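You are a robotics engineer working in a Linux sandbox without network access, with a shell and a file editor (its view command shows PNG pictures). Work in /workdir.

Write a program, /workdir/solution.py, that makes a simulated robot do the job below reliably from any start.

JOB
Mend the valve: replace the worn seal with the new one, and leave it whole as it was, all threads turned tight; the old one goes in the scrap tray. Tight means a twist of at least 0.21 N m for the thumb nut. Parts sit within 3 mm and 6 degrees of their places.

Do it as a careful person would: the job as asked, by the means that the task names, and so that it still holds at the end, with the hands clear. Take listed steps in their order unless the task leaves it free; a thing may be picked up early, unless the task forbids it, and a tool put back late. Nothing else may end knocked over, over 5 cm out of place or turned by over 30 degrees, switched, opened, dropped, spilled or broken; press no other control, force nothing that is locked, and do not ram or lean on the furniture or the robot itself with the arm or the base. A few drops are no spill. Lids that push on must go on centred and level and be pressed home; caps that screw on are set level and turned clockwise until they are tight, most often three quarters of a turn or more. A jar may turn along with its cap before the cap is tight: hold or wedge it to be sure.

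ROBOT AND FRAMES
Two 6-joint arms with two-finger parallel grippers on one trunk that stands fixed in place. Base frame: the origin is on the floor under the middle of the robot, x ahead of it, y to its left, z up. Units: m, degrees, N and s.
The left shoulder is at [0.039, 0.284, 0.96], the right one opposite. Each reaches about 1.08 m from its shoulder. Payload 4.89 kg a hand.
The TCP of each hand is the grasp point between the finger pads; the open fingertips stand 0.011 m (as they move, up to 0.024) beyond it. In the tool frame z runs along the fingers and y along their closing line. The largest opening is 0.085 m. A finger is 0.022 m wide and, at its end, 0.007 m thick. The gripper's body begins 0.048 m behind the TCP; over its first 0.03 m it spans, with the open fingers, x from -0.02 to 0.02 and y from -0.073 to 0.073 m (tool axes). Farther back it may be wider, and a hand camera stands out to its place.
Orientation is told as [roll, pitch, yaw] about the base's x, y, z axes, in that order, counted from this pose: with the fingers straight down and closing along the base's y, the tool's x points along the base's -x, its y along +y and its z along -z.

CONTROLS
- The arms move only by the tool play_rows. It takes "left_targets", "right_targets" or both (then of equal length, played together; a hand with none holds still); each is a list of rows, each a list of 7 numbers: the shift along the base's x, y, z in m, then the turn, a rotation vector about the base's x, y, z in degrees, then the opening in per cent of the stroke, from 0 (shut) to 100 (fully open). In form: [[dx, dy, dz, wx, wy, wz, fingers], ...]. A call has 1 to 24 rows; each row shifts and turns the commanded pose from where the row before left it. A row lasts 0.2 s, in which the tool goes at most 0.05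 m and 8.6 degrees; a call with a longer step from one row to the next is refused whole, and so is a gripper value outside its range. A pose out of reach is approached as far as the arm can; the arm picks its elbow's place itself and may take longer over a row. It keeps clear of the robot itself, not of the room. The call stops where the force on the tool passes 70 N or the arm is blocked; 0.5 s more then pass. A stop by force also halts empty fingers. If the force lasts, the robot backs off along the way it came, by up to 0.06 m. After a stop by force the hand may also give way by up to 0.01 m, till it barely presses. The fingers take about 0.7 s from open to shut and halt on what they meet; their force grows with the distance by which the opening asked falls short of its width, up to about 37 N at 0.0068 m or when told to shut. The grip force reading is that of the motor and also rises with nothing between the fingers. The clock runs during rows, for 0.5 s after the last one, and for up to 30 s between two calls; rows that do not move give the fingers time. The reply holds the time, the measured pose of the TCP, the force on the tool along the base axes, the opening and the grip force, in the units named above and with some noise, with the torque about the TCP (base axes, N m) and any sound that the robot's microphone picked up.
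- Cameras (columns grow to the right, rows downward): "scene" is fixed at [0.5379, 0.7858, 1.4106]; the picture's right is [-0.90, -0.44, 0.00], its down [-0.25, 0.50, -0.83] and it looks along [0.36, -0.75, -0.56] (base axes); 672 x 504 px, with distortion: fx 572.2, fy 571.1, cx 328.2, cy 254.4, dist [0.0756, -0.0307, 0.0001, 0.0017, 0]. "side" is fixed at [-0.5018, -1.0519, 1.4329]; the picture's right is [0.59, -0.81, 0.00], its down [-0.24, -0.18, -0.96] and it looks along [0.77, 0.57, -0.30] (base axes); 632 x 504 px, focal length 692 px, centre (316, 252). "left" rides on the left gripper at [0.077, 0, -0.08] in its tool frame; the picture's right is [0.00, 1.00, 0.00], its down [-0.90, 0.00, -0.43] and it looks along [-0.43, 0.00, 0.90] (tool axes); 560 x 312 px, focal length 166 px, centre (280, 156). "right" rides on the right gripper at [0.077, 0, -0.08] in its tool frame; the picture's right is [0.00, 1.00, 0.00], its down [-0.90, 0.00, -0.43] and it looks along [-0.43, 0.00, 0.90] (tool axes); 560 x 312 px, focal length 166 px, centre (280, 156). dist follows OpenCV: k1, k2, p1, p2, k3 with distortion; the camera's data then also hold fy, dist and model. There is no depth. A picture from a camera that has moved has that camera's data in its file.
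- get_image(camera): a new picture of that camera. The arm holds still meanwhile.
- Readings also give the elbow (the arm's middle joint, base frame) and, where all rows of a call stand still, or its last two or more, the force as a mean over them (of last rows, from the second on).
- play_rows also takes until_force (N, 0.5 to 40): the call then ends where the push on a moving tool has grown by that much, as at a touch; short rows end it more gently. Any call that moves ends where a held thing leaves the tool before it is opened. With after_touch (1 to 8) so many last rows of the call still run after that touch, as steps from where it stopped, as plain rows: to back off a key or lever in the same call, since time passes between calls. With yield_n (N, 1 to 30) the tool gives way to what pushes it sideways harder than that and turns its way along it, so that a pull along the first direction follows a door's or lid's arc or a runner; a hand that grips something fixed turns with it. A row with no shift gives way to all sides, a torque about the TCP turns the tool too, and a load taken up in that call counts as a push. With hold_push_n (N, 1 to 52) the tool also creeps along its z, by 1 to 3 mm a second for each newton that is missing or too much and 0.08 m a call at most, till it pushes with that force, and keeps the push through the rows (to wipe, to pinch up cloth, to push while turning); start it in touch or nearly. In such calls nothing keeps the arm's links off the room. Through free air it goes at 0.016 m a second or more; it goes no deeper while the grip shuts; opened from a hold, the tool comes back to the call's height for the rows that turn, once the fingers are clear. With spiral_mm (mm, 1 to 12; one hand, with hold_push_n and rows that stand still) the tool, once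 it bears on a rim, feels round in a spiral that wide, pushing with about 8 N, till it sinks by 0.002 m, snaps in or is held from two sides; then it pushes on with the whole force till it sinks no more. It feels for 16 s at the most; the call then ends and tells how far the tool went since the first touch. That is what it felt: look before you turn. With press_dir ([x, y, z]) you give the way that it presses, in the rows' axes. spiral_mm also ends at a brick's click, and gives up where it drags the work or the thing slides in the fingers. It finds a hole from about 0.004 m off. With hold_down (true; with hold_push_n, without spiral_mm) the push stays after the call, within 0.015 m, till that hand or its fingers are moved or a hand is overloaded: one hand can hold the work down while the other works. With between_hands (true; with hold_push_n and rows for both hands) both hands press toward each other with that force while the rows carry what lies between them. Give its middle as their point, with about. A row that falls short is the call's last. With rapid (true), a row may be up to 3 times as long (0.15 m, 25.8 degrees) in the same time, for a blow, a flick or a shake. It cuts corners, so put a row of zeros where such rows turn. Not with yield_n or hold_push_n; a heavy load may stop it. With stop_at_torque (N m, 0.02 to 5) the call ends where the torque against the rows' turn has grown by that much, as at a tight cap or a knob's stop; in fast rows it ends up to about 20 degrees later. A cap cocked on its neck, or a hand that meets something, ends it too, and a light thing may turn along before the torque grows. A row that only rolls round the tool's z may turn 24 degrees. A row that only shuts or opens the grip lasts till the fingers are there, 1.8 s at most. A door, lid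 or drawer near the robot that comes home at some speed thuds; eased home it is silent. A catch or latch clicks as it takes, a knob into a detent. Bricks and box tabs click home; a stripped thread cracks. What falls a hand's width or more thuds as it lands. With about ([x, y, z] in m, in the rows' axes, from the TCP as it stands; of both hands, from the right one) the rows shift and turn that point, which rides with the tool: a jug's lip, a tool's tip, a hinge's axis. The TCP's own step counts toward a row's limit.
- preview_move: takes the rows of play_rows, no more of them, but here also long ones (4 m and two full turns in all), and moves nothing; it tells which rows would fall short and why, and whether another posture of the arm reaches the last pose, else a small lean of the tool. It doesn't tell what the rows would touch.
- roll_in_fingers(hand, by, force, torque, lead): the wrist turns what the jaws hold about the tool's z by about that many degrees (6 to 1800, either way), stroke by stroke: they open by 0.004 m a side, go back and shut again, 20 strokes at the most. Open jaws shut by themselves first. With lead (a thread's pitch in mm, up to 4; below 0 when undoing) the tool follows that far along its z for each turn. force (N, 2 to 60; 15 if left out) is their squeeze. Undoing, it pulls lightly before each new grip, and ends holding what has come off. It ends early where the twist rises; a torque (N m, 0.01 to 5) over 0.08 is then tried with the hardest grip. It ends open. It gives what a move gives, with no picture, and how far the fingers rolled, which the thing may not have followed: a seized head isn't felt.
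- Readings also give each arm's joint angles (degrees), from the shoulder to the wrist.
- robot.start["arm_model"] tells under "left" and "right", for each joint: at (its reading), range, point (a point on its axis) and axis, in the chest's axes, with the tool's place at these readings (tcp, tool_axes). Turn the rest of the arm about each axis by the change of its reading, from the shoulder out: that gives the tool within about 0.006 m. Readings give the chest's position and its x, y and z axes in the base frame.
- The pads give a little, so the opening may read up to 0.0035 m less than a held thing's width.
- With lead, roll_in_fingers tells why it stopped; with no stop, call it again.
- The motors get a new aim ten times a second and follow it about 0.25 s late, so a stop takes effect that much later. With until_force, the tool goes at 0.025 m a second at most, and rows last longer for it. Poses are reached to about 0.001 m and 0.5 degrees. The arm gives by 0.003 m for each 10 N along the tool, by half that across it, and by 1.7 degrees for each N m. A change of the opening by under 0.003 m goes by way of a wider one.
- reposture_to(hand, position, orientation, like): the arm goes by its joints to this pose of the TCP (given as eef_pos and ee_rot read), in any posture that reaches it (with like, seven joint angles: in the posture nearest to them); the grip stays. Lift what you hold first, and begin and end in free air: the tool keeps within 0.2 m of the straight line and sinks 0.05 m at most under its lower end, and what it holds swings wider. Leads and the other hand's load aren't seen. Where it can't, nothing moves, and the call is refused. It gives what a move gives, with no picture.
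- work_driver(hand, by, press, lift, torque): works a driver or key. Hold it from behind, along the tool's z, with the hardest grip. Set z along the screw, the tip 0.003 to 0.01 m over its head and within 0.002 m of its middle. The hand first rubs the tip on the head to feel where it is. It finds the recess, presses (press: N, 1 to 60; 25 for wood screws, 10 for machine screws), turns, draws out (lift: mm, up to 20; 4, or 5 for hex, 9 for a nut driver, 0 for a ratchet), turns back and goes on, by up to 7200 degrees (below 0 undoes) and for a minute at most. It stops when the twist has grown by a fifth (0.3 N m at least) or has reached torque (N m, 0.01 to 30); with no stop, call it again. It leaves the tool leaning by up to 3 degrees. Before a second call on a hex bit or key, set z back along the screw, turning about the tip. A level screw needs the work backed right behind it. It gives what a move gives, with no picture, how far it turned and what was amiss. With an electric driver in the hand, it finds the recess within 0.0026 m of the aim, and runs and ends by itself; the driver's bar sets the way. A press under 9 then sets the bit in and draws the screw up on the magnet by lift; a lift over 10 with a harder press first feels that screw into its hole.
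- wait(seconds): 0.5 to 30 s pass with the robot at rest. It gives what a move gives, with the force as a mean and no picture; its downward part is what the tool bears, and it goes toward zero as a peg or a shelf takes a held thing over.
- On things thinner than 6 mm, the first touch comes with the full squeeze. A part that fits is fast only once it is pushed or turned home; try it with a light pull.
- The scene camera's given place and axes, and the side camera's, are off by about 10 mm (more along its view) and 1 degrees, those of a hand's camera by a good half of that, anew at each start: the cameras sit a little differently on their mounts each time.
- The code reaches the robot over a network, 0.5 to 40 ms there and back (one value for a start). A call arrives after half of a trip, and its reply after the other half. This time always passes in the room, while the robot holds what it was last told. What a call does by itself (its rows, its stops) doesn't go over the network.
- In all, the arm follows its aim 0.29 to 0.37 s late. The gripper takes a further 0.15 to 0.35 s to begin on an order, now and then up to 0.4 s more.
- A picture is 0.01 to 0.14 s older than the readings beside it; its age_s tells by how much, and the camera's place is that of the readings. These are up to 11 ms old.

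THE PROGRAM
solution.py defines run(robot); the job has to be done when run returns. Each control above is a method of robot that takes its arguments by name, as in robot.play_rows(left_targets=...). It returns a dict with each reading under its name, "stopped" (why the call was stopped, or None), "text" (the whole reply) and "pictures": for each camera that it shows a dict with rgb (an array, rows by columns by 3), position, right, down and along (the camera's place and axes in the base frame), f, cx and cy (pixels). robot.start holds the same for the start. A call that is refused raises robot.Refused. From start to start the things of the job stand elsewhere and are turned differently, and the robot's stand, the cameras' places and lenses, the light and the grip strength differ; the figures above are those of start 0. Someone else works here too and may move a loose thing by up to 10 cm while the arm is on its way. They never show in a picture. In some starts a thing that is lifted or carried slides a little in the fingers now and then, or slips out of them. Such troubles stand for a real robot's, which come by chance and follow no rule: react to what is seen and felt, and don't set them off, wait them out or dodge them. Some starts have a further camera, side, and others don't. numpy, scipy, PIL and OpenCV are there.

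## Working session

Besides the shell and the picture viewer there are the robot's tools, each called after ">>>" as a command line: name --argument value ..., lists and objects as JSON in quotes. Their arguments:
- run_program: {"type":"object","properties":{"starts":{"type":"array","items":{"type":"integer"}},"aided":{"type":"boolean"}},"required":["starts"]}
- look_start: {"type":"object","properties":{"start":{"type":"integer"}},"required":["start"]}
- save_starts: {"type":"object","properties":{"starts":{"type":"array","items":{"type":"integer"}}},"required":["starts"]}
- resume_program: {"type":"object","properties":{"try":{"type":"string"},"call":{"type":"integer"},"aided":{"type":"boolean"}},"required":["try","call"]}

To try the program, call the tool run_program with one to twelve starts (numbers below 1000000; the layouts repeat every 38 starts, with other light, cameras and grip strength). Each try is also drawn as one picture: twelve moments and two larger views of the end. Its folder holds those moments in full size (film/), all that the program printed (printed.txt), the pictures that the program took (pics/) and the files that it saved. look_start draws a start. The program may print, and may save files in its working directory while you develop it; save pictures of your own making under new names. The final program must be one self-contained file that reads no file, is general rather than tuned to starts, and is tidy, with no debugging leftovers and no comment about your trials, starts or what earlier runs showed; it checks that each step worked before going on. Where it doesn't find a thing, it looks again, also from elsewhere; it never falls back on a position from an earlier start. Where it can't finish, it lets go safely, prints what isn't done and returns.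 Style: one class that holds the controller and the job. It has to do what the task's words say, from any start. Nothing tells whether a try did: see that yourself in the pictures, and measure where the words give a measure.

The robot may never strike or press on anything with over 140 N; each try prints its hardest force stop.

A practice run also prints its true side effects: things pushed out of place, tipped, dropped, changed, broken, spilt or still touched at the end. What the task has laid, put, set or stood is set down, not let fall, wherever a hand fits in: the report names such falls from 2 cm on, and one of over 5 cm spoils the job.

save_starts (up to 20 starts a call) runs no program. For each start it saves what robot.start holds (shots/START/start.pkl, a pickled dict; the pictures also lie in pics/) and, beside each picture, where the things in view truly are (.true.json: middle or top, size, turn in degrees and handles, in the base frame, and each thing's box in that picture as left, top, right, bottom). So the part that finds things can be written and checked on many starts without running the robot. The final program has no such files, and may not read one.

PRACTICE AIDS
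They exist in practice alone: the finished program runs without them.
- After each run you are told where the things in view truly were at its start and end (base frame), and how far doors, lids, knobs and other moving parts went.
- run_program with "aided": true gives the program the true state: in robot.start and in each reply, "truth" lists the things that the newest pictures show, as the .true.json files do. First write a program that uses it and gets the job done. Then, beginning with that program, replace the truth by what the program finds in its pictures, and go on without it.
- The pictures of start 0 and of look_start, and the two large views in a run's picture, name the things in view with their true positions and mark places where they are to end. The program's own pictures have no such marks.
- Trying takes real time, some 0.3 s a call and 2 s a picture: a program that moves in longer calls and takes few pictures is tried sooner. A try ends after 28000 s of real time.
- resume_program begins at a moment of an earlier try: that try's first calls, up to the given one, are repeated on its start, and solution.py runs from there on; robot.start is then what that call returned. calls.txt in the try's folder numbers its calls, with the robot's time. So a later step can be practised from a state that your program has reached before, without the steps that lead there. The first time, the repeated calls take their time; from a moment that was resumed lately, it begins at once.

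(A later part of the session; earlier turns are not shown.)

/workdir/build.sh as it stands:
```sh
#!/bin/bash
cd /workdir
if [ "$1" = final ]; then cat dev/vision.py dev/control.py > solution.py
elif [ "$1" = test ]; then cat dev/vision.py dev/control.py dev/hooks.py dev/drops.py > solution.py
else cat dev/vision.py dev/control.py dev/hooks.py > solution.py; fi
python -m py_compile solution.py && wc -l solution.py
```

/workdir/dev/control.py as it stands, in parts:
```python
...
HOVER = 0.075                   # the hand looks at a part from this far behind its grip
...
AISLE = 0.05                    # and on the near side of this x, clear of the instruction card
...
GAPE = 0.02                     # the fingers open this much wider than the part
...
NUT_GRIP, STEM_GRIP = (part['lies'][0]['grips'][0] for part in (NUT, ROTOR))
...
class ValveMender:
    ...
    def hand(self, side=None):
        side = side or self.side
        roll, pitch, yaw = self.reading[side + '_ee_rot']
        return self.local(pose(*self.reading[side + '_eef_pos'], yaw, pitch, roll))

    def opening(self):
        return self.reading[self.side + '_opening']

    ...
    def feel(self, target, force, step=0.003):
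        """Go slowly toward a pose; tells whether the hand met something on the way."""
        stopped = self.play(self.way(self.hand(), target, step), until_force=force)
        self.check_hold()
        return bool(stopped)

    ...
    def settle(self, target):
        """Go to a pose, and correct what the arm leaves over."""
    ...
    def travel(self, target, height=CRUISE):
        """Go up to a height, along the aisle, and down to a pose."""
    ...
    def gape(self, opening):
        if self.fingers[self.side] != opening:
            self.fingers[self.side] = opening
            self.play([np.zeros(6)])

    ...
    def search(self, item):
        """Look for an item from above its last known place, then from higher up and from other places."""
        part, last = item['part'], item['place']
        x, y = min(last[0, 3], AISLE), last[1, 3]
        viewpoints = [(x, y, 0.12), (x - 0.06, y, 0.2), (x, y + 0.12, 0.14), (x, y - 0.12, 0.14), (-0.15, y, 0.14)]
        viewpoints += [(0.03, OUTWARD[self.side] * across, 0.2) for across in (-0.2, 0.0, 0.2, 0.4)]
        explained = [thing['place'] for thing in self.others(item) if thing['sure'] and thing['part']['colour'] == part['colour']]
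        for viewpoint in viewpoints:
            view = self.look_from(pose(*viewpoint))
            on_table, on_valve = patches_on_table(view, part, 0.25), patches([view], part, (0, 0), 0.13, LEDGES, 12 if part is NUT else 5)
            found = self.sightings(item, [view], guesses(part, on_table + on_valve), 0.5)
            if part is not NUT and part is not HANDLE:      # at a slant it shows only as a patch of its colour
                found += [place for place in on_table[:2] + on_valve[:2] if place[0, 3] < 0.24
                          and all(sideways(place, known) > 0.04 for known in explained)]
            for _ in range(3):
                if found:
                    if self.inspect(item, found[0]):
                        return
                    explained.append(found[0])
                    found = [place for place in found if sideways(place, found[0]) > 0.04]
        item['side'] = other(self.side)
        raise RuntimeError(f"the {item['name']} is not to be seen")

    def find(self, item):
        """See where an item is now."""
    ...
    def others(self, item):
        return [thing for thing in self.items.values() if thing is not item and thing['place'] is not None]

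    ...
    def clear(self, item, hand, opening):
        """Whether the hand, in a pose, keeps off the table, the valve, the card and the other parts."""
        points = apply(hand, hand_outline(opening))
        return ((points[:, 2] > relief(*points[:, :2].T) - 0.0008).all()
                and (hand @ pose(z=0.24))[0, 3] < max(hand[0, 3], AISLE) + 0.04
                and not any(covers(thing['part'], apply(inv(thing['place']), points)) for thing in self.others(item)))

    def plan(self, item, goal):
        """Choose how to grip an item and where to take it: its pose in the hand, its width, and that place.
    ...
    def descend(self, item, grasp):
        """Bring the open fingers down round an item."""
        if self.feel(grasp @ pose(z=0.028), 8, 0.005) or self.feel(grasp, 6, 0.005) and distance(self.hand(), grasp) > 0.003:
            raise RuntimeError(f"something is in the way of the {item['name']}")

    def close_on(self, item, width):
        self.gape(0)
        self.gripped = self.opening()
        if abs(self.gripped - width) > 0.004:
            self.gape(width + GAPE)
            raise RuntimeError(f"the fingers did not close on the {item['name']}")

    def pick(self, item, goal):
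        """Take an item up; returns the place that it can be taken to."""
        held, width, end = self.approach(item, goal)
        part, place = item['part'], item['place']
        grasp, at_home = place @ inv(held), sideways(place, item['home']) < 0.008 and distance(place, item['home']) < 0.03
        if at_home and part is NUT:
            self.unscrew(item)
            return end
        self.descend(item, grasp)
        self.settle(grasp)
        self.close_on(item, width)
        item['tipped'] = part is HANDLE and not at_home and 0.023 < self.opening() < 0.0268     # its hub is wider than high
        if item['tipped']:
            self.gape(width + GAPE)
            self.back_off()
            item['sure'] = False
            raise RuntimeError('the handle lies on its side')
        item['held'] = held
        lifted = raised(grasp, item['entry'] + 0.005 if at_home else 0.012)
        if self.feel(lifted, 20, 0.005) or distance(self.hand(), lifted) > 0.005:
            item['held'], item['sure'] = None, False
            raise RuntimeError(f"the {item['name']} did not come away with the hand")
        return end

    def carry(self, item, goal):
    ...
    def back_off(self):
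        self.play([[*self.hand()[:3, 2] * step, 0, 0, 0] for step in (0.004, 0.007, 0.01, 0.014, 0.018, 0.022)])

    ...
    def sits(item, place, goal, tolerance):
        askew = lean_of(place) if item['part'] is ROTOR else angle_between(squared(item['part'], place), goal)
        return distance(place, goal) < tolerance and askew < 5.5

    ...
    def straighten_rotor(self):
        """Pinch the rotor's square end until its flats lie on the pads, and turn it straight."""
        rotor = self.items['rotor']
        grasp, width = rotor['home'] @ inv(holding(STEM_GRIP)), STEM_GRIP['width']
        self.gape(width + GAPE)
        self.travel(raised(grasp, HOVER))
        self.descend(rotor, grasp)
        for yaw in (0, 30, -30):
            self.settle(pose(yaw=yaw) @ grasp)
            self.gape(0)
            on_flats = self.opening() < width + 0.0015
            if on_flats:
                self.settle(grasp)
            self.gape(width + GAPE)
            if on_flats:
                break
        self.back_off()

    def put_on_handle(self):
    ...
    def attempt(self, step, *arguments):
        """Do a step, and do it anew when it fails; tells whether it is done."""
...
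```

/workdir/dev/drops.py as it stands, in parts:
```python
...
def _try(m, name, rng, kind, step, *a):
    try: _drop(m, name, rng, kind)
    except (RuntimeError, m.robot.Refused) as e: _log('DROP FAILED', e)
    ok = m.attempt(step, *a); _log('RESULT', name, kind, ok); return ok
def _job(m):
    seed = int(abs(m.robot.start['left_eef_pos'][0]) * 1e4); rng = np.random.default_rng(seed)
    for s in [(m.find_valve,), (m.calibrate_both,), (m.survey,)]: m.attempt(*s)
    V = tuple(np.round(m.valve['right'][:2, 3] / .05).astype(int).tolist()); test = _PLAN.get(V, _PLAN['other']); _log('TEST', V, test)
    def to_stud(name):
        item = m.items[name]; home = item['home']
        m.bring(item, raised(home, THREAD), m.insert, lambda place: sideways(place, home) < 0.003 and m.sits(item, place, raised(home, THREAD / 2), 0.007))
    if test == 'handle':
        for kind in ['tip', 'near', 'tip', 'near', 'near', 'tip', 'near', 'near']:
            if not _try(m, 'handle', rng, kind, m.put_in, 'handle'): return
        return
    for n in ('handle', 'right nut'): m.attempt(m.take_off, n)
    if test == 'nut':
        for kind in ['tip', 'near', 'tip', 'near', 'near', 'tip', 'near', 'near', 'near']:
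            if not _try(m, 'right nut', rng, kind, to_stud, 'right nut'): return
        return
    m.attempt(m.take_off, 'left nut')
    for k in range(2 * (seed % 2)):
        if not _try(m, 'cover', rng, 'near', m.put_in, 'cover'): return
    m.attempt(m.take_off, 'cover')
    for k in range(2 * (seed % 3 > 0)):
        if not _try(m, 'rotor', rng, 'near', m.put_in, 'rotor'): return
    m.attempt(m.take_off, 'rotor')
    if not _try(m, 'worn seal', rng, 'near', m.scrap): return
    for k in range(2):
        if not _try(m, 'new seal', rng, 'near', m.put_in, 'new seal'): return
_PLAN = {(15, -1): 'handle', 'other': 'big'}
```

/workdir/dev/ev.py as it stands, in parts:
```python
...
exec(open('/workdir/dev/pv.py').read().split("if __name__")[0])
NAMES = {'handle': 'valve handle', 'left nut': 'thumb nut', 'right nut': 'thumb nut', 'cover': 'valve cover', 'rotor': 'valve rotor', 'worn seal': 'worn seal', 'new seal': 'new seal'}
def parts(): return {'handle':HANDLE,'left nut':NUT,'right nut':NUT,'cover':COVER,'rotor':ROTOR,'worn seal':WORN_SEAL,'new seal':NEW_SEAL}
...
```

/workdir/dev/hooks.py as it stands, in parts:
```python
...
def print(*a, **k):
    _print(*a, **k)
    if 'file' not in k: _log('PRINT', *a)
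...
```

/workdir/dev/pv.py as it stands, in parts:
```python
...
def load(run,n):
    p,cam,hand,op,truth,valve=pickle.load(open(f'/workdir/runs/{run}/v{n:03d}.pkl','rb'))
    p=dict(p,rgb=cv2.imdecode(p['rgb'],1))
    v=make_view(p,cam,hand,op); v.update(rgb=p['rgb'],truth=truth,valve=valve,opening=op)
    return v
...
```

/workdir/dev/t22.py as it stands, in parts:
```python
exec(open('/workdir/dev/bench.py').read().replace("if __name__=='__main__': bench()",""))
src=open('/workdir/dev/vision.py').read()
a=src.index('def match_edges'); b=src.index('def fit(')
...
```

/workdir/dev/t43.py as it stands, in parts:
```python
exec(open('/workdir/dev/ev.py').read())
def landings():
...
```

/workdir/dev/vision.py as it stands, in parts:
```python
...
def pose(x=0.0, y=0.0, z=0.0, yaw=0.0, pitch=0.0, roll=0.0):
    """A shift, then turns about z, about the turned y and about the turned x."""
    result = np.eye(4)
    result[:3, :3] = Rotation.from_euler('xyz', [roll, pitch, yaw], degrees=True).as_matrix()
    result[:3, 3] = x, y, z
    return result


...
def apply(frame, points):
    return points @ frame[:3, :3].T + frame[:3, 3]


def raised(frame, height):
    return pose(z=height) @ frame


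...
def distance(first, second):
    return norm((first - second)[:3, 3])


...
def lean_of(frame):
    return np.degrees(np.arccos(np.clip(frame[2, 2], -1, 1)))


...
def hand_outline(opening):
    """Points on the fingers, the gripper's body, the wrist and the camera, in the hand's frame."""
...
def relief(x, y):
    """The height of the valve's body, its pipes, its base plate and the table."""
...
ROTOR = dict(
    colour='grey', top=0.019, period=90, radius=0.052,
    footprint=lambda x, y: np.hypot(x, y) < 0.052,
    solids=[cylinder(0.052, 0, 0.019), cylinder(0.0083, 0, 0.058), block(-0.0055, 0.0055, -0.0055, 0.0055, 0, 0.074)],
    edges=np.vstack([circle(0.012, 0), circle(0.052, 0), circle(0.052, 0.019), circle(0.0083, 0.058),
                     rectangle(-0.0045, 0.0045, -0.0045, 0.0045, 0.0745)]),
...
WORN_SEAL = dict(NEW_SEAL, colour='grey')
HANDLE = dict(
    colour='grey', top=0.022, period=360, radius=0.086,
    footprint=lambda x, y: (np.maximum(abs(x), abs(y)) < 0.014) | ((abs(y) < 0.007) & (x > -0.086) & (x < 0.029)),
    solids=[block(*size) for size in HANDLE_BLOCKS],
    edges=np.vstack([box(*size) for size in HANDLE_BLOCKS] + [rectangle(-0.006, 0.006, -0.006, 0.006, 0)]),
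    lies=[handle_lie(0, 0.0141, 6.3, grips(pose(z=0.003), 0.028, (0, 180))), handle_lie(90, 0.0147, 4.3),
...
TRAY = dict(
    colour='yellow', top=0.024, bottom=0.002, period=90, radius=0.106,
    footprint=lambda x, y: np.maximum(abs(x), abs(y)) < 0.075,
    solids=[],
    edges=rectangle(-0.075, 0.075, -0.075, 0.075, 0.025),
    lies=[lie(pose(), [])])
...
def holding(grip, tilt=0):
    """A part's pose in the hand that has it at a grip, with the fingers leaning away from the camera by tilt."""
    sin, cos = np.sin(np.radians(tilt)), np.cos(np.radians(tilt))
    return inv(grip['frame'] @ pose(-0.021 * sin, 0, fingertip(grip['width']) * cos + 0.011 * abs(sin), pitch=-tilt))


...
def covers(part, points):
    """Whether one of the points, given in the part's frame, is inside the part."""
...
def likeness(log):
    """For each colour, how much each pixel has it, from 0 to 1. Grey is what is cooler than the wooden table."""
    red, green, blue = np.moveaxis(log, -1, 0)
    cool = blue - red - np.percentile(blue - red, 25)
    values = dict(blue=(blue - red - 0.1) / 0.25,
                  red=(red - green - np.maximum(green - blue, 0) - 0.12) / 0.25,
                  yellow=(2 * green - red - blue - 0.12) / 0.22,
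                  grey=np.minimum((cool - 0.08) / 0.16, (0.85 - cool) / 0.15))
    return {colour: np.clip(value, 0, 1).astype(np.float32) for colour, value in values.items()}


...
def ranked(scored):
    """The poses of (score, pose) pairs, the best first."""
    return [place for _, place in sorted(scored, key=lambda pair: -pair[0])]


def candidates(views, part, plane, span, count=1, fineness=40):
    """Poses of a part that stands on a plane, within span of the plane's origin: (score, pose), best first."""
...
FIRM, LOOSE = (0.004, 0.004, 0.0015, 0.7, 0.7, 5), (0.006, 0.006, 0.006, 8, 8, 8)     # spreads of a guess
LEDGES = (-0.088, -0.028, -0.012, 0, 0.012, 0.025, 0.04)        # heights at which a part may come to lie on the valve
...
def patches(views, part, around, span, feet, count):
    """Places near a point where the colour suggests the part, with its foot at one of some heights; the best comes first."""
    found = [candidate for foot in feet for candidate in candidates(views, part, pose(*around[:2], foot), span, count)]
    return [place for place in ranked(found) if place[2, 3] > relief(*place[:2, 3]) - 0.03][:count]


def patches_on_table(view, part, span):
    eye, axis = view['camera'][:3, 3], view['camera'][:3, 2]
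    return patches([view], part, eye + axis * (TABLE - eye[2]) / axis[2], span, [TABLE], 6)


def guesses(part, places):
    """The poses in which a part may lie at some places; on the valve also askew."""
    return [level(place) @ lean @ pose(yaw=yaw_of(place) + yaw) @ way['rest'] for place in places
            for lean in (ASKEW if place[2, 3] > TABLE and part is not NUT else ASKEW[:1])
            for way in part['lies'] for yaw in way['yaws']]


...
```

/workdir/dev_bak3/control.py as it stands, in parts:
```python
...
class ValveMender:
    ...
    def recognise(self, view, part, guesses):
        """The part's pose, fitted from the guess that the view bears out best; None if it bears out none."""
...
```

```bash
cd /workdir && python - <<'EOF'
s=open('dev/vision.py').read()
s=s.replace("""    \"\"\"For each colour, how much each pixel has it, from 0 to 1. Grey is what is cooler than the wooden table.\"\"\"
    red, green, blue = np.moveaxis(log, -1, 0)
    cool = blue - red - np.percentile(blue - red, 25)
""","""    \"\"\"For each colour, how much each pixel has it, from 0 to 1. Grey is cooler than the wooden table, white also lighter.\"\"\"
    red, green, blue = np.moveaxis(log, -1, 0)
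    cool, light = blue - red - np.percentile(blue - red, 25), green - np.median(green)
""")
s=s.replace("""                  grey=np.minimum((cool - 0.08) / 0.16, (0.85 - cool) / 0.15))
""","""                  grey=np.minimum((cool - 0.08) / 0.16, (0.85 - cool) / 0.15))
    values['white'] = np.minimum(values['grey'], (light + 0.15) / 0.3)
""")
s=s.replace("colour='grey', top=0.019, period=90","colour='white', top=0.019, period=90")
open('dev/vision.py','w').write(s)
s=open('dev/control.py').read()
s=s.replace("""        explained = [thing['place'] for thing in self.others(item) if thing['sure'] and thing['part']['colour'] == part['colour']]
""","""        explained = [thing['place'] for thing in self.others(item) if thing['sure']]
""")
s=s.replace("""        points = apply(hand, hand_outline(opening))
        return ((points[:, 2] > relief(*points[:, :2].T) - 0.0008).all()
                and (hand @ pose(z=0.24))[0, 3] < max(hand[0, 3], AISLE) + 0.04
                and not any(covers(thing['part'], apply(inv(thing['place']), points)) for thing in self.others(item)))
""","""        points = apply(hand, hand_outline(opening))
        things = self.others(item) + [dict(part=TRAY, place=self.tray)] * (item['part'] is not WORN_SEAL)
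        return ((points[:, 2] > relief(*points[:, :2].T) - 0.0008).all()
                and (hand @ pose(z=0.24))[0, 3] < max(hand[0, 3], AISLE) + 0.04
                and not any(covers(thing['part'], apply(inv(thing['place']), points)) for thing in things))
""")
s=s.replace("""    def pick(self, item, goal):
""","""    def pinch_stem(self, place, held):
        \"\"\"Close on the rotor's square end, turning the hand until the flats lie on the pads; returns the hand's pose.\"\"\"
        for yaw in (0, 30, -30):
            grasp = place @ pose(yaw=yaw) @ inv(held)
            self.gape(STEM_GRIP['width'] + GAPE)
            self.settle(grasp)
            self.gape(0)
            if self.opening() < STEM_GRIP['width'] + 0.0015:
                break
        return grasp

    def pick(self, item, goal):
""")
s=s.replace("""        self.descend(item, grasp)
        self.settle(grasp)
        self.close_on(item, width)
        item['tipped'] = part is HANDLE and not at_home and 0.023 < self.opening() < 0.0268     # its hub is wider than high
        if item['tipped']:
            self.gape(width + GAPE)
            self.back_off()
            item['sure'] = False
            raise RuntimeError('the handle lies on its side')
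        item['held'] = held
        lifted = raised(grasp, item['entry'] + 0.005 if at_home else 0.012)
        if self.feel(lifted, 20, 0.005) or distance(self.hand(), lifted) > 0.005:
            item['held'], item['sure'] = None, False
            raise RuntimeError(f"the {item['name']} did not come away with the hand")
        return end
""","""        item['sure'] = False        # until it has come away with the hand
        self.descend(item, grasp)
        if part is ROTOR and width == STEM_GRIP['width']:
            grasp = self.pinch_stem(place, held)
        self.settle(grasp)
        self.close_on(item, width)
        item['tipped'] = part is HANDLE and not at_home and 0.023 < self.opening() < 0.0268     # its hub is wider than high
        if item['tipped']:
            self.gape(width + GAPE)
            self.back_off()
            raise RuntimeError('the handle lies on its side')
        item['held'] = held
        lifted = raised(grasp, item['entry'] + 0.005 if at_home else 0.012)
        if self.feel(lifted, 20, 0.005) or distance(self.hand(), lifted) > 0.005:
            item['held'] = None
            raise RuntimeError(f"the {item['name']} did not come away with the hand")
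        return end
""")
s=s.replace("""        \"\"\"Pinch the rotor's square end until its flats lie on the pads, and turn it straight.\"\"\"
        rotor = self.items['rotor']
        grasp, width = rotor['home'] @ inv(holding(STEM_GRIP)), STEM_GRIP['width']
        self.gape(width + GAPE)
        self.travel(raised(grasp, HOVER))
        self.descend(rotor, grasp)
        for yaw in (0, 30, -30):
            self.settle(pose(yaw=yaw) @ grasp)
            self.gape(0)
            on_flats = self.opening() < width + 0.0015
            if on_flats:
                self.settle(grasp)
            self.gape(width + GAPE)
            if on_flats:
                break
        self.back_off()
""","""        \"\"\"Turn the rotor so that its square end fits the handle.\"\"\"
        rotor, held = self.items['rotor'], holding(STEM_GRIP)
        grasp = rotor['home'] @ inv(held)
        self.gape(STEM_GRIP['width'] + GAPE)
        self.travel(raised(grasp, HOVER))
        self.descend(rotor, grasp)
        self.pinch_stem(rotor['home'], held)
        self.settle(grasp)
        self.gape(STEM_GRIP['width'] + GAPE)
        self.back_off()
""")
s=s.replace("return distance(place, goal) < tolerance and askew < 5.5","return distance(place, goal) < tolerance and askew < 5")
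open('dev/control.py','w').write(s)
EOF
grep -n "sure" dev/control.py
```

```text
50:        self.valve = {side: WORKPLACE for side in OUTWARD}      # the valve in the base frame, as each hand measures it
54:        # place: where it was last known to be; sure: whether it should still lie so; tipped: whether the fingers
56:        self.items = {name: dict(item, name=name, place=None, sure=True, tipped=False, held=None) for name, item in ITEMS.items()}
222:        """Measure the valve's pose and the way a hand's camera really sits, from several sides and slants."""
290:        item['place'], item['sure'] = place, True
295:        twins = [middle(part, twin['place']) for twin in self.others(item) if twin['part'] is part and twin['sure']]
326:        explained = [thing['place'] for thing in self.others(item) if thing['sure']]
346:        if item['sure']:
357:    def measure_hold(self, item):
488:        item['sure'] = False        # until it has come away with the hand
526:        item['sure'] = upright(item['part'], item['place']) and lean_of(hand @ item['held']) < 15
539:            self.measure_hold(item)
580:            self.measure_hold(item)
602:                item['place'], item['held'], item['sure'] = self.hand() @ item['held'], None, False
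612:        if (not item['sure'] or arrived(item['place'])) and arrived(self.find(item)):
752:        if handle['sure'] and handle['place'][2, 3] < 0:
```

```bash
cd /workdir && python - <<'EOF'
s=open('dev/control.py').read()
s=s.replace("""        explained = [thing['place'] for thing in self.others(item) if thing['sure']]
""","""        explained = [self.items[name]['place'] for name in ('handle', 'rotor') if part is WORN_SEAL]      # grey like it
""")
s=s.replace("""        if handle['sure'] and handle['place'][2, 3] < 0:
            self.straighten_rotor()
""","""        if not handle['sure']:
            self.find(handle)
        if handle['place'][2, 3] < 0:
            self.straighten_rotor()
""")
open('dev/control.py','w').write(s)
EOF
./build.sh; cat dev/vt.py | head; cat > dev/t53.py <<'EOF'
exec(open('/workdir/dev/ev.py').read())
import time
np.set_printoptions(precision=0,suppress=True,linewidth=200)
def six(T): return np.r_[T[:3,3]*1000,lean_of(T)]
for run,n in [('023_start0',57),('023_start7',49),('023_start4',32),('023_start3',31)]:
    v=load(run,n); part=ROTOR
    print(run,n,[ (inv(v['valve'])@pose(*t['centre']))[:3,3]*1000 for t in v['truth'] if t['name']=='valve rotor'])
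    on_table,on_valve=patches_on_table(v,part,.25),patches([v],part,(0,0),.13,LEDGES,5)
    print(' table',[six(p)[:3] for p in on_table]); print(' valve',[six(p)[:3] for p in on_valve])
    print(' found',[six(p) for p in recognise([v],part,guesses(part,on_table+on_valve),LOOSE,.5)[:3]])
EOF
grep -n "LOOK" runs/023_start7/log.txt | tail -4;  grep -n "LOOK" runs/023_start4/log.txt | tail -4; python dev/t53.py
```

```text
1481 solution.py
import sys,pickle,json,glob,time
sys.path.insert(0,'/workdir/dev')
exec(open('/workdir/dev/vision.py').read())
np.set_printoptions(precision=2,suppress=True,linewidth=200)
CAM=np.eye(4)
def hand_from_cam(p):
    v=dict(camera=camera_of(p))
    M=np.eye(4); M[:3,:3]=Rotation.from_matrix(np.column_stack([[0,1,0],[.9025,0,.4306],[.4306,0,-.9025]])).as_matrix(); M[:3,3]=[-.077,0,.0802]
    return v['camera']@np.linalg.inv(M)
def lv(f,opening=None,mount=None):
488:  685.2   LOOK 48
506:  704.2    LOOK 49
511:  712.1     LOOK 50
516:  717.2     LOOK 51
279:  380.9   LOOK 31
297:  399.6    LOOK 32
302:  407.4     LOOK 33
306:  411.9     LOOK 34
023_start0 57 [array([   1., -256.,  -72.])]
 table [array([   9., -285., -100.]), array([ 319.,   -8., -100.]), array([ 319.,   32., -100.]), array([ 319.,  -57., -100.]), array([ 315.,  -89., -100.]), array([  35., -265., -100.])]
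 valve [array([129., -92.,  40.]), array([130., -66.,  25.]), array([104., -70.,  40.]), array([ 130., -125.,   40.]), array([  3., -52., -12.])]
 found [array([321., -50., -92.,   4.]), array([321., -50., -92.,   4.]), array([324., -51., -95.,   2.])]
023_start7 49 [array([   3., -265.,  -73.])]
 table [array([  12., -297., -100.]), array([ 296.,  -26., -100.]), array([  37., -276., -100.]), array([  62.,  -53., -100.]), array([ -15., -278., -100.]), array([  32., -322., -100.])]
 valve [array([130., -29.,  40.]), array([ 14., -46., -28.])]
 found []
023_start4 32 []
 table [array([ 176.,  123., -100.]), array([ 235.,  -20., -100.]), array([ 237.,  -52., -100.]), array([ 207.,   11., -100.]), array([  67.,  -51., -100.]), array([-161.,  -83., -100.])]
 valve [array([60., 42., 40.]), array([74., 55., 25.]), array([ 99., -86.,  40.]), array([104., 116.,  12.]), array([117., 129.,   0.])]
 found []
023_start3 31 [array([-0.,  0., 16.])]
 table [array([ 296.,    9., -100.]), array([ 293.,  -66., -100.]), array([ 296.,  -34., -100.]), array([ 310.,   38., -100.])]
 valve [array([-18., -13.,  25.]), array([-21., -23.,  40.]), array([-8., -9., 12.]), array([ -3., -13.,   0.]), array([130.,  14.,  40.])]
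 found [array([-20., -14.,  27.,   0.]), array([-20., -14.,  27.,   0.]), array([-20., -14.,  27.,   0.])]
```

```bash
cd /workdir && python - <<'EOF'
s=open('dev/vision.py').read()
s=s.replace("""    found = [candidate for foot in feet for candidate in candidates(views, part, pose(*around[:2], foot), span, count)]
    return [place for place in ranked(found) if place[2, 3] > relief(*place[:2, 3]) - 0.03][:count]
""","""    def borne(x, y, z):
        inward = 1 - part['radius'] / max(np.hypot(x, y), part['radius'])
        return relief(x, y) - 0.03 < z < relief(inward * x, inward * y) + 0.07

    found = [candidate for foot in feet for candidate in candidates(views, part, pose(*around[:2], foot), span, count)]
    return [place for place in ranked(found) if borne(*place[:3, 3])][:count]
""")
open('dev/vision.py','w').write(s)
s=open('dev/drops.py').read()
s=s.replace("for k in range(2 * (seed % 2)):","for k in range(0):").replace("for k in range(2 * (seed % 3 > 0)):","for k in range(4):")
s=s.replace("""    m.attempt(m.take_off, 'rotor')
    if not _try(m, 'worn seal'""","""    return
    m.attempt(m.take_off, 'rotor')
    if not _try(m, 'worn seal'""")
s=s.replace("_PLAN = {(15, -1): 'handle', 'other': 'big'}","_PLAN = {'other': 'big'}")
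open('dev/drops_rotor.py','w').write(s)
EOF
python dev/t53.py | grep -v table; cat dev/vision.py dev/control.py dev/hooks.py dev/drops_rotor.py > solution.py
```

```text
023_start0 57 [array([   1., -256.,  -72.])]
 valve [array([  3., -52., -12.]), array([ 32., -62., -28.])]
 found [array([321., -50., -92.,   4.]), array([321., -50., -92.,   4.]), array([324., -51., -95.,   2.])]
023_start7 49 [array([   3., -265.,  -73.])]
 valve [array([ 14., -46., -28.])]
 found []
023_start4 32 []
 valve [array([60., 42., 40.]), array([74., 55., 25.]), array([104., 116.,  12.]), array([ 90., 101.,  25.]), array([94., 62.,  0.])]
 found []
023_start3 31 [array([-0.,  0., 16.])]
 valve [array([-18., -13.,  25.]), array([-21., -23.,  40.]), array([-8., -9., 12.]), array([ -3., -13.,   0.]), array([  3.,   3., -28.])]
 found [array([  2.,   2., -26.,   0.]), array([  2.,   2., -27.,   1.]), array([  3.,   2., -27.,   1.])]
```

>>> run_program --starts '[0,3,7,10,11,14]' --aided true

```text
start 0: the program ran to its end; ended at 997 s after 556 calls; force stops 0; side effects: none; picture: runs/024_start0/film.png
truly, at the start (base frame, m): new seal middle [0.906, 0.36, 0.75], turned 47.0 degrees; valve cover middle [0.75, -0.1, 0.854], turned -90.0 degrees; valve handle middle [0.722, -0.1, 0.886], turned -90.0 degrees; thumb nut middle [0.75, -0.02, 0.857], turned -90.0 degrees; thumb nut middle [0.75, -0.18, 0.857], turned -90.0 degrees; scrap tray top [1.04, -0.43, 0.744], turned -90.0 degrees
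truly, at the end (base frame, m): new seal middle [0.906, 0.36, 0.75], turned 47.0 degrees; valve rotor middle [0.845, -0.564, 0.767], turned -46.0 degrees; valve cover middle [0.751, -0.6, 0.754], turned -90.0 degrees; valve handle middle [0.783, 0.181, 0.751], turned -90.0 degrees; thumb nut middle [0.851, 0.099, 0.748], turned -158.0 degrees; thumb nut middle [0.85, -0.3, 0.748], turned -157.0 degrees; worn seal middle [0.75, -0.101, 0.822], turned -90.0 degrees; scrap tray top [1.04, -0.43, 0.744], turned -90.0 degrees
Trouble: the rotor does not stay in its place.
Trouble: the rotor does not stay in its place.
Trouble: the right hand does not get at the rotor.
Trouble: the left hand does not get at the rotor.
Trouble: the right hand does not get at the rotor.
Trouble: the left hand does not get at the rotor.
time 991.6 pictures 87

start 3: the program ran to its end; ended at 825 s after 454 calls; force stops 0; side effects: none; picture: runs/024_start3/film.png
truly, at the start (base frame, m): new seal middle [0.971, 0.446, 0.75], turned -67.0 degrees; valve cover middle [0.8, 0.05, 0.854], turned -90.0 degrees; valve handle middle [0.772, 0.05, 0.886], turned -90.0 degrees; thumb nut middle [0.8, 0.13, 0.857], turned -90.0 degrees; thumb nut middle [0.8, -0.03, 0.857], turned -90.0 degrees; scrap tray top [1.09, -0.28, 0.744], turned -90.0 degrees
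truly, at the end (base frame, m): new seal middle [0.971, 0.446, 0.75], turned -67.0 degrees; valve rotor middle [0.801, 0.049, 0.855], turned -90.0 degrees; valve cover middle [0.802, -0.451, 0.754], turned -90.0 degrees; valve handle middle [0.832, 0.33, 0.751], turned -90.0 degrees; thumb nut middle [0.901, 0.25, 0.748], turned 156.0 degrees; thumb nut middle [0.901, -0.149, 0.748], turned 22.0 degrees; scrap tray top [1.09, -0.28, 0.744], turned -90.0 degrees; leaflet middle [1.177, 0.064, 0.873], turned -96.0 degrees
time 824.5 pictures 61

start 7: the program ran to its end; ended at 1983 s after 735 calls; force stops 0; side effects: none; picture: runs/024_start7/film.png
truly, at the start (base frame, m): new seal middle [0.874, 0.293, 0.75], turned 3.0 degrees; valve rotor middle [0.8, 0.1, 0.855], turned -90.0 degrees; valve cover middle [0.8, 0.1, 0.854], turned -90.0 degrees; valve handle middle [0.772, 0.1, 0.886], turned -90.0 degrees; thumb nut middle [0.8, 0.18, 0.857], turned -90.0 degrees; thumb nut middle [0.8, 0.02, 0.857], turned -90.0 degrees; scrap tray top [1.09, -0.23, 0.744], turned -90.0 degrees
truly, at the end (base frame, m): new seal middle [0.874, 0.293, 0.75], turned 3.0 degrees; valve rotor middle [0.791, 0.208, 0.776], turned 7.0 degrees; valve cover middle [0.799, -0.4, 0.754], turned -90.0 degrees; valve handle middle [0.832, 0.4, 0.751], turned -90.0 degrees; thumb nut middle [0.78, 0.341, 0.748], turned -140.0 degrees; thumb nut middle [0.901, -0.099, 0.748], turned -174.0 degrees; worn seal middle [0.8, 0.101, 0.822], turned -90.0 degrees; scrap tray top [1.09, -0.23, 0.744], turned -90.0 degrees; leaflet middle [1.171, 0.111, 0.873], turned -78.0 degrees
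Trouble: the rotor is not to be seen.
Trouble: the rotor is not to be seen.
Trouble: the rotor is not to be seen.
Trouble: the rotor is not to be seen.
Trouble: the rotor is not to be seen.
Trouble: the left hand was stopped (stopped in row 13 (left hand): the held thing left the tool; the commanded pose is now the measured one).
time 1982.9 pictures 171

start 10: the program ran to its end; ended at 940 s after 508 calls; force stops 0; side effects: valve rotor was dropped, not set down; picture: runs/024_start10/film.png
truly, at the start (base frame, m): new seal middle [0.84, 0.383, 0.75], turned 42.0 degrees; valve cover middle [0.75, 0.1, 0.854], turned -90.0 degrees; valve handle middle [0.722, 0.1, 0.886], turned -90.0 degrees; thumb nut middle [0.75, 0.18, 0.857], turned -90.0 degrees; thumb nut middle [0.75, 0.02, 0.857], turned -90.0 degrees; scrap tray top [1.04, -0.23, 0.744], turned -90.0 degrees
truly, at the end (base frame, m): new seal middle [0.84, 0.383, 0.75], turned 42.0 degrees; valve rotor middle [0.75, 0.1, 0.855], turned -1.0 degrees; valve cover middle [0.751, -0.4, 0.754], turned -90.0 degrees; valve handle middle [0.722, 0.32, 0.751], turned -90.0 degrees; thumb nut middle [0.729, 0.399, 0.748], turned 157.0 degrees; thumb nut middle [0.85, -0.1, 0.748], turned 158.0 degrees; scrap tray top [1.04, -0.23, 0.744], turned -90.0 degrees; leaflet middle [1.132, 0.125, 0.873], turned -77.0 degrees
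time 940.0 pictures 69

start 11: the program ran to its end; ended at 628 s after 346 calls; force stops 0; side effects: none; picture: runs/024_start11/film.png
truly, at the start (base frame, m): new seal middle [0.729, 0.357, 0.75], turned 128.0 degrees; valve cover middle [0.75, 0.0, 0.854], turned -90.0 degrees; valve handle middle [0.722, 0.0, 0.886], turned -90.0 degrees; thumb nut middle [0.75, 0.08, 0.857], turned -90.0 degrees; thumb nut middle [0.75, -0.08, 0.857], turned -90.0 degrees; scrap tray top [1.04, -0.33, 0.744], turned -90.0 degrees
truly, at the end (base frame, m): new seal middle [0.729, 0.357, 0.75], turned 128.0 degrees; valve rotor middle [0.746, -0.017, 0.881], turned -109.0 degrees; valve cover middle [0.748, -0.5, 0.754], turned -90.0 degrees; valve handle middle [0.782, 0.261, 0.751], turned -90.0 degrees; thumb nut middle [0.85, 0.2, 0.748], turned -158.0 degrees; thumb nut middle [0.849, -0.2, 0.748], turned -173.0 degrees; worn seal middle [0.749, 0.0, 0.822], turned -92.0 degrees; scrap tray top [1.04, -0.33, 0.744], turned -90.0 degrees
Trouble: the right hand does not get at the rotor.
Trouble: the left hand does not get at the rotor.
Trouble: the right hand does not get at the rotor.
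Trouble: the left hand does not get at the rotor.
Trouble: the right hand does not get at the rotor.
Trouble: the left hand does not get at the rotor.
time 627.9 pictures 45

start 14: the program ran to its end; ended at 971 s after 490 calls; force stops 0; side effects: none; picture: runs/024_start14/film.png
truly, at the start (base frame, m): new seal middle [0.887, 0.529, 0.75], turned -150.0 degrees; valve cover middle [0.8, 0.05, 0.854], turned -90.0 degrees; valve handle middle [0.772, 0.05, 0.886], turned -90.0 degrees; thumb nut middle [0.8, 0.13, 0.857], turned -90.0 degrees; thumb nut middle [0.8, -0.03, 0.857], turned -90.0 degrees; scrap tray top [1.09, -0.28, 0.744], turned -90.0 degrees
truly, at the end (base frame, m): new seal middle [0.887, 0.529, 0.75], turned -150.0 degrees; valve rotor middle [0.8, 0.05, 0.855], turned 180.0 degrees; valve cover middle [0.799, -0.451, 0.754], turned -90.0 degrees; valve handle middle [0.832, 0.329, 0.751], turned -90.0 degrees; thumb nut middle [0.9, 0.25, 0.748], turned 157.0 degrees; thumb nut middle [0.899, -0.151, 0.748], turned 112.0 degrees; scrap tray top [1.09, -0.28, 0.744], turned -90.0 degrees; leaflet middle [1.066, 0.036, 0.873], turned -98.0 degrees
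time 971.0 pictures 73
```

```bash
cd /workdir; for s in 0 7 10 11 14; do echo == $s; grep -E "note|PRINT|OTHER|DROP|RESULT" runs/024_start$s/log.txt | awk '/DROP/{f=1} f' | cut -c1-175 | head -34; done
```

```text
== 0
  400.5  DROP rotor near [  2.3 -91.4  40.8  -0.5   0.1   0.2]
  417.5     note rotor   [328.2 -50.3 -92.8  -5.8 -11.5  43.9] truth centre [  94.3 -464.   -72.8] yaw 44 tilt 131 FREE
  442.9    note rotor   [329.9 -48.4 -93.3  -5.3 -11.7  46.2]  FREE
  442.9    plan rotor  OTHER grasp [305.2 -54.4 -10.3   4.9 -35.3  46.9] end [   0. -320. -100.    0.    0.    0.] hand [   0.  -328.9  -13.7   19.6  -19.6   88.4]
  458.4      note rotor   [327.3 -49.6 -88.1   1.1  -4.5  47.2] truth centre [  94.3 -464.   -72.8] yaw 44 tilt 131 FREE
  458.4    plan rotor  OTHER grasp [311.9 -64.5  -4.8  19.6 -46.8  44.5] end [   0. -320. -100.    0.    0.    0.] hand [   0.  -334.8  -15.3   35.2  -35.2   84.9]
  500.5      note rotor   [330.9 -48.9 -95.3   1.    2.4  27.7] truth centre [  94.3 -464.   -72.8] yaw 44 tilt 131 FREE
  539.6      note rotor   [330.2 -48.  -87.8   5.9  -3.    4. ] truth centre [  94.3 -464.   -72.8] yaw 44 tilt 131 FREE
  577.1      note rotor   [328.6 -49.6 -93.4   0.1   2.5 -44.6] truth centre [  94.3 -464.   -72.8] yaw 44 tilt 131 FREE
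  577.1    plan rotor  OTHER grasp [ 319.8  -63.4  -10.6   61.8   28.8 -123.3] end [   0. -320. -100.    0.    0.    0.] hand [   0.  -337.2  -17.3   42.9   42.9  -82.4]
  667.4      note rotor   [327.8 -48.  -92.6  -0.3 -17.9  59.8] truth centre [  94.3 -464.   -72.8] yaw 44 tilt 131 FREE
  667.4  PRINT Trouble: the rotor does not stay in its place.
  706.7      note rotor   [329.9 -48.3 -93.2  -5.9 -13.1  74.8] truth centre [  94.3 -464.   -72.8] yaw 44 tilt 131 FREE
  743.7      note rotor   [329.4 -50.5 -93.   -7.  -13.4  15. ] truth centre [  94.3 -464.   -72.8] yaw 44 tilt 131 FREE
  783.2      note rotor   [330.5 -49.6 -91.3  -0.8  -0.6  17.6] truth centre [  94.3 -464.   -72.8] yaw 44 tilt 131 FREE
  823.7      note rotor   [329.  -49.8 -93.   -5.7 -14.   30.1] truth centre [  94.3 -464.   -72.8] yaw 44 tilt 131 FREE
  863.4      note rotor   [329.7 -48.5 -93.3  -5.7 -16.3  74.6] truth centre [  94.3 -464.   -72.8] yaw 44 tilt 131 FREE
  902.2      note rotor   [329.3 -49.6 -94.1  -6.6 -11.4  44.4] truth centre [  94.3 -464.   -72.8] yaw 44 tilt 131 FREE
  902.2  PRINT Trouble: the rotor does not stay in its place.
  966.2      note rotor   [314.  110.  -68.  -43.1  24.6 -39.6] truth centre [  94.3 -464.   -72.8] yaw 44 tilt 131 FREE
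  966.2  PRINT Trouble: the right hand does not get at the rotor.
  991.6  PRINT Trouble: the left hand does not get at the rotor.
  991.6  PRINT Trouble: the right hand does not get at the rotor.
  991.6  PRINT Trouble: the left hand does not get at the rotor.
  991.6  RESULT rotor near False
  991.6  PRINT time 991.6 pictures 87
== 7
  399.1  DROP rotor near [   1.8 -103.4   42.1    0.     0.     0. ]
  749.0  PRINT Trouble: the rotor is not to be seen.
 1005.2  PRINT Trouble: the rotor is not to be seen.
 1339.9  PRINT Trouble: the rotor is not to be seen.
 1590.7  PRINT Trouble: the rotor is not to be seen.
 1900.5  PRINT Trouble: the rotor is not to be seen.
 1937.1     note rotor   [  45.  -226.8  -32.7  -59.3 -124.   -18. ] truth centre [  26.1 -208.   -72.9] yaw 138 tilt 131 FREE
 1937.1    plan rotor  OTHER grasp [  14.7 -187.4    1.4  -45.9  -12.3   40.3] end [  0.  400.  -74.  -23.5 -23.5 -87.8] hand [  0.  353.1 -36.   60.    0.    0. ]
 1967.5    note rotor   [  45.  -228.8  -34.2  -56.9 -124.1  -17.3] truth centre [  26.1 -208.   -72.9] yaw 138 tilt 131 FREE
 1982.9  PRINT Trouble: the left hand was stopped (stopped in row 13 (left hand): the held thing left the tool; the commanded pose is now the measured one).
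 1982.9  RESULT rotor near False
 1982.9  PRINT time 1982.9 pictures 171
== 10
  402.6  DROP rotor near [  -5.1 -119.7   41.3    0.     0.2   -0.2]
  424.2     note rotor   [ 121.6 -388.5 -100.     0.     0.    47.9] truth yaw 133 tilt 0 err [-0.6  0.5  0.2] snap
  450.7    note rotor   [ 122.  -388.3 -100.     0.     0.   -40.9] truth yaw 133 tilt 0 err [-0.2  0.6  0.2] snap
  480.1   note rotor   [  1.7  -1.  -23.    0.    0.   -4.3] truth yaw -180 tilt 0 err [ 1.9 -0.9  0.2] snap
  480.1  RESULT rotor near True
  482.1   note rotor   [  2.4  -1.5 -23.    0.    0.   -4.2] truth yaw -180 tilt 0 err [ 2.6 -1.5  0.2] snap
  497.7  DROP rotor near [  -0.9 -141.4   40.6   -0.1    0.1    0. ]
  538.7     note rotor   [  -2.6 -187.5  -48.2   16.9  157.8  -72.3] truth centre [  -2.  -216.   -73.2] yaw 1 tilt 131 FREE
  538.7    plan rotor  OTHER grasp [ -15.4 -232.7  -10.4   40.6  -12.1   -4. ] end [   0.  -320.   -74.    -0.   -46.6  173.9] hand [   0.  -273.1  -36.   -60.     0.     0. ]
  565.4    note rotor   [  -3.2 -188.3  -47.9   16.5  157.7  -72.3] truth centre [  -2.  -216.   -73.2] yaw 1 tilt 131 FREE
  607.0     note rotor   [  -1.7 -317.1 -100.     0.     0.    62. ] truth yaw 166 tilt 0 err [ 0.2 -0.1  0.2] snap
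  631.5    note rotor   [  -1.8 -317.2 -100.     0.     0.   -29. ] truth yaw 166 tilt 0 err [ 0.1 -0.2  0.2] snap
  657.4   note rotor   [  1.5   0.2 -23.    0.    0.    3.2] truth yaw 179 tilt 0 err [1.7 0.2 0.2] snap
  657.4  RESULT rotor near True
  659.5   note rotor   [  1.8   0.1 -23.    0.    0.   10. ] truth yaw 179 tilt 0 err [2.  0.2 0.2] snap
  676.2  DROP rotor near [  1.5 -61.1  39.8  -0.    0.2   0.2]
  692.9     note rotor   [  2.  -20.2  -0.4   0.2   0.   13.3] truth yaw 178 tilt 0 err [ 0.2 -0.2 -0.2] FREE
  723.2    note rotor   [  1.9 -20.1  -0.3   0.2  -0.2  13.2] truth yaw 178 tilt 0 err [ 0.  -0.1 -0.2] FREE
  747.3   note rotor   [  1.5  -0.6 -23.    0.    0.    6.9] truth yaw -180 tilt 0 err [ 1.7 -0.5  0.2] snap
  747.3  RESULT rotor near True
  749.3   note rotor   [  1.9   0.3 -23.    0.    0.   10.2] truth yaw -180 tilt 0 err [2.1 0.3 0.2] snap
  763.6  DROP rotor near [  -4.5 -122.9   41.3   -0.1    0.    -0.1]
  808.3     note rotor   [ -67.6 -259.3  -48.2  -18.5  137.8   46.6] truth centre [ -51.  -236.1  -73.2] yaw 54 tilt 131 FREE
  808.3    plan rotor  OTHER grasp [ -59.6 -211.7  -12.   -44.7   -6.9  -26.4] end [   0.  -320.   -74.   -10.4   39.   145.5] hand [   0.  -366.9  -36.    60.     0.    -0. ]
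  841.2    note rotor   [ -67.2 -259.3  -48.2  -18.3  137.8   46.5] truth centre [ -51.  -236.1  -73.2] yaw 54 tilt 131 FREE
  884.0     note rotor   [  -4.  -319.5 -100.     0.     0.    14.3] truth yaw 111 tilt 0 err [-0.1 -0.4  0.2] snap
  911.1    note rotor   [  -4.2 -319.7 -100.     0.     0.    14.8] truth yaw 111 tilt 0 err [-0.3 -0.7  0.2] snap
  940.0   note rotor   [  1.8  -0.9 -23.    0.    0.   -4.1] truth yaw 89 tilt 0 err [ 2.  -0.8  0.2] snap
  940.0  RESULT rotor near True
  940.0  PRINT time 940.0 pictures 69
== 11
  418.2  DROP rotor near [   1.3 -119.    40.    -0.     0.1    0.1]
  438.5     note rotor   [  -1.4 -176.5  -48.    24.5 -156.4   71.9] truth centre [  -0.8 -204.9  -72.8] yaw 181 tilt 131 FREE
  438.5    plan rotor  OTHER grasp [ -14.4 -221.9  -10.4   40.7  -12.6   -3.5] end [   0.  -320.   -74.    10.4  -39.   145.5] hand [   0.  -273.1  -36.   -60.    -0.     0. ]
  466.7    note rotor   [  -1.5 -177.8  -47.4   24.7 -156.2   72.2] truth centre [  -0.8 -204.9  -72.8] yaw 181 tilt 131 FREE
  509.0     note rotor   [  -1.9 -319.4 -100.     0.     0.    75.8] truth yaw -14 tilt 0 err [-0.3 -0.5 -0.2] snap
  534.2    note rotor   [  -1.6 -319.5 -100.     0.     0.   -14.3] truth yaw -14 tilt 0 err [-0.1 -0.6 -0.2] snap
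  564.1   note rotor   [  1.   -0.3 -23.    0.    0.    3.4] truth yaw 0 tilt 0 err [ 0.2 -0.5 -0.2] snap
  564.1  RESULT rotor near True
  566.1   note rotor   [  1.   -0.2 -23.    0.    0.   -5.1] truth yaw 0 tilt 0 err [ 0.3 -0.3 -0.2] snap
  567.4   note rotor   [  0.4   0.3 -23.    0.    0.   -6. ] truth yaw 0 tilt 0 err [-0.4  0.2 -0.2] snap
  579.9  DROP rotor near [ -2.  -64.2  41.7  -0.2  -0.3   0.2]
  597.2     note rotor   [  -4.6  -23.2   24.2   17.6 -174.    29.3] truth centre [ -4.2 -16.9  41.2] yaw -19 tilt 20 FREE
  597.2  PRINT Trouble: the right hand does not get at the rotor.
  627.9  PRINT Trouble: the left hand does not get at the rotor.
  627.9  PRINT Trouble: the right hand does not get at the rotor.
  627.9  PRINT Trouble: the left hand does not get at the rotor.
  627.9  PRINT Trouble: the right hand does not get at the rotor.
  627.9  PRINT Trouble: the left hand does not get at the rotor.
  627.9  RESULT rotor near False
  627.9  PRINT time 627.9 pictures 45
== 14
  395.4  DROP rotor near [  1.5 -71.8  40.1   0.1  -0.1   0. ]
  412.5     note rotor   [ -2.9 -81.3   4.6  12.1 -18.5  44.1] truth centre [-10.8 -92.7  39.7] yaw -1 tilt 22 FREE
  444.9    note rotor   [ -3.9 -81.5   5.1  12.1 -18.2  44.8] truth centre [-10.8 -92.7  39.7] yaw -1 tilt 22 FREE
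  449.2    note rotor   [ -3.4 -81.    5.4  21.8  -4.3 -43.6] truth centre [-10.8 -92.7  39.7] yaw -1 tilt 22 FREE
  479.6   note rotor   [  1.9  -0.5 -23.    0.    0.   -2. ] truth yaw -1 tilt 0 err [2.  0.2 0.3] snap
  479.6  RESULT rotor near True
  481.7   note rotor   [  2.    0.5 -23.    0.    0.   -4.6] truth yaw -1 tilt 0 err [2.2 1.1 0.3] snap
  493.8  DROP rotor near [  -2.7 -134.7   41.9   -0.    -0.2   -0.1]
  638.8     note rotor   [  -4.3 -184.6  -48.5   18.4  154.8  -70.4] truth centre [  -2.4 -213.7  -73.3] yaw 184 tilt 131 FREE
  638.8    plan rotor  OTHER grasp [   7.  -231.1   -8.1   40.7   -1.     2.9] end [   0.  -320.   -74.    10.4   39.  -145.5] hand [  -5.4 -271.4  -35.   -59.6  -13.6    7.9]
  667.2    note rotor   [  -4.6 -185.9  -48.1   18.2  154.7  -70.6] truth centre [  -2.4 -213.7  -73.3] yaw 184 tilt 131 FREE
  710.6     note rotor   [  -4.  -309.4 -100.     0.     0.    -8.5] truth yaw 16 tilt 0 err [ 0.2 -0.7  0.3] snap
  737.0    note rotor   [  -4.3 -308.9 -100.     0.     0.    -7.3] truth yaw 16 tilt 0 err [-0.1 -0.3  0.3] snap
  765.1   note rotor   [  2.   -0.2 -23.    0.    0.    3.7] truth yaw -1 tilt 0 err [2.1 0.4 0.3] snap
  765.1  RESULT rotor near True
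  767.2   note rotor   [  2.   -0.7 -23.    0.    0.   -1.3] truth yaw -1 tilt 0 err [ 2.1 -0.   0.3] snap
  778.7  DROP rotor near [ -3.3 -60.   41.6  -0.4  -0.1  -0.1]
  795.1     note rotor   [-10.9 -25.4  -0.5   0.1   0.2   9. ] truth yaw -16 tilt 0 err [ 0.1  0.3 -0.2] FREE
  824.5    note rotor   [-11.1 -25.5   0.7   0.1   0.2   8.8] truth yaw -16 tilt 0 err [-0.1  0.2  1. ] FREE
  848.9   note rotor   [  1.5  -0.1 -23.    0.    0.   -2.6] truth yaw 0 tilt 0 err [1.6 0.5 0.3] snap
  848.9  RESULT rotor near True
  851.0   note rotor   [  1.4  -0.5 -23.    0.    0.   -5.6] truth yaw 0 tilt 0 err [1.5 0.2 0.3] snap
  862.9  DROP rotor near [  -2.9 -120.9   41.3    0.3    0.     0.3]
  917.2     note rotor   [ 154.7 -329.5 -100.     0.     0.   -11.8] truth yaw -97 tilt 0 err [-0.3 -0.3  0.3] snap
  942.3    note rotor   [ 155.3 -329.3 -100.     0.     0.   -12.2] truth yaw -97 tilt 0 err [ 0.4 -0.1  0.3] snap
  971.0   note rotor   [ -0.5   0.7 -23.    0.    0.   -0.2] truth yaw -90 tilt 0 err [-0.4  0.4  0.3] snap
  971.0  RESULT rotor near True
  971.0  PRINT time 971.0 pictures 73
```

```bash
cd /workdir && awk '$1>399 && $1<750' runs/024_start7/log.txt | grep -E "LOOK|recognise|inspect" | cut -c1-150 | head -40; awk '$1>579 && $1<600' runs/024_start11/log.txt | grep -E "LOOK|recognise|inspect" | cut -c1-150;  awk '$1>400 && $1<420' runs/024_start0/log.txt | grep -E "LOOK|recognise|inspect" | cut -c1-150; awk '$1>493 && $1<640' runs/024_start14/log.txt | grep -E "LOOK|recognise|inspect" | cut -c1-150
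```

```text
  405.7    LOOK 31
  405.7    recognise white None {0: (0.5, -1)} n78 1.4s
  405.7    > inspect rotor 
  411.1     LOOK 32
  416.4     LOOK 33
  416.4     recognise white None {1: (0.47, -1), 0: (0.35, -1)} n83 2.6s
  416.4    > inspect rotor 
  441.5     LOOK 34
  446.8     LOOK 35
  446.8     recognise white None {1: (0.43, -1), 0: (0.38, -1)} n65 2.2s
  470.3    LOOK 36
  470.3    recognise white None {0: (0.42, -1)} n36 0.8s
  475.8    LOOK 37
  475.8    recognise white None {0: (0.29, -1)} n246 4.1s
  475.8    > inspect rotor 
  484.1     LOOK 38
  489.4     LOOK 39
  489.4     recognise white None {1: (0.38, -1), 0: (0.33, -1)} n83 2.7s
  489.4    > inspect rotor 
  511.2     LOOK 40
  513.9     LOOK 41
  513.9     recognise white None {0: (0.38, -1), 1: (0.34, -1)} n65 2.4s
  536.3    LOOK 42
  536.3    recognise white None {0: (0.48, -1)} n120 2.2s
  536.3    > inspect rotor 
  542.1     LOOK 43
  545.6     LOOK 44
  545.6     recognise white None {0: (0.39, -1), 1: (0.39, -1)} n65 2.7s
  569.1    LOOK 45
  569.1    recognise white [ 47.9  -6.6  37.5 -10.1  18.9  59.2] {0: (0.69, 0.58)} n246 4.9s
  569.1    > inspect rotor 
  578.7     LOOK 46
  581.4     LOOK 47
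  581.4     recognise white None {0: (0.48, -1), 1: (0.39, -1)} n65 2.2s
  581.4    > inspect rotor 
  602.6     LOOK 48
  606.1     LOOK 49
  606.1     recognise white None {1: (0.39, -1), 0: (0.38, -1)} n65 2.5s
  606.1    > inspect rotor 
  632.1     LOOK 50
  586.3    LOOK 43
  586.3    recognise white [ -4.8 -29.6   6.8 -19.3   1.3   0.3] {0: (0.8, 0.98)} n234 5.4s
  586.3    > inspect rotor 
  594.5     LOOK 44
  597.2     LOOK 45
  597.2     recognise white [  -4.6  -23.2   24.2   17.6 -174.    29.3] {0: (0.76, 0.98), 1: (0.76, 0.96)} n191 8.0s
  406.4    LOOK 31
  406.4    recognise white [327.9 -46.8 -94.7   5.   -0.5  -0. ] {0: (0.6, 0.9)} n198 3.7s
  406.4    > inspect rotor 
  413.8     LOOK 32
  417.5     LOOK 33
  417.5     recognise white [328.2 -50.3 -92.8  -5.8 -11.5  43.9] {0: (0.64, 0.54), 1: (0.55, -1)} n83 3.0s
  500.4    LOOK 39
  500.4    recognise white [130.7 -57.5 -25.8  15.2   9.5  15.4] {0: (0.62, 0.63)} n246 4.4s
  500.4    > inspect rotor 
  509.5     LOOK 40
  515.1     LOOK 41
  515.1     recognise white None {0: (0.43, -1), 1: (0.42, -1)} n119 4.2s
  515.1    > inspect rotor 
  541.4     LOOK 42
  545.1     LOOK 43
  545.1     recognise white None {0: (0.53, -1), 1: (0.48, -1)} n83 2.8s
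  545.1    > inspect rotor 
  567.6     LOOK 44
  571.0     LOOK 45
  571.0     recognise white None {1: (0.48, -1), 0: (0.44, -1)} n107 4.4s
  596.6    LOOK 46
  596.6    recognise white [ 91.2 -61.8  42.6  22.3 -14.7  -0.3] {0: (0.63, 0.5)} n246 4.7s
  596.6    > inspect rotor 
  604.9     LOOK 47
  608.2     LOOK 48
  608.2     recognise white None {1: (0.47, -1), 0: (0.46, -1)} n65 2.3s
  608.2    > inspect rotor 
  633.4     LOOK 49
  638.8     LOOK 50
  638.8     recognise white [  -4.3 -184.6  -48.5   18.4  154.8  -70.4] {1: (0.89, 0.94), 0: (0.49, -1)} n83 3.0s
```

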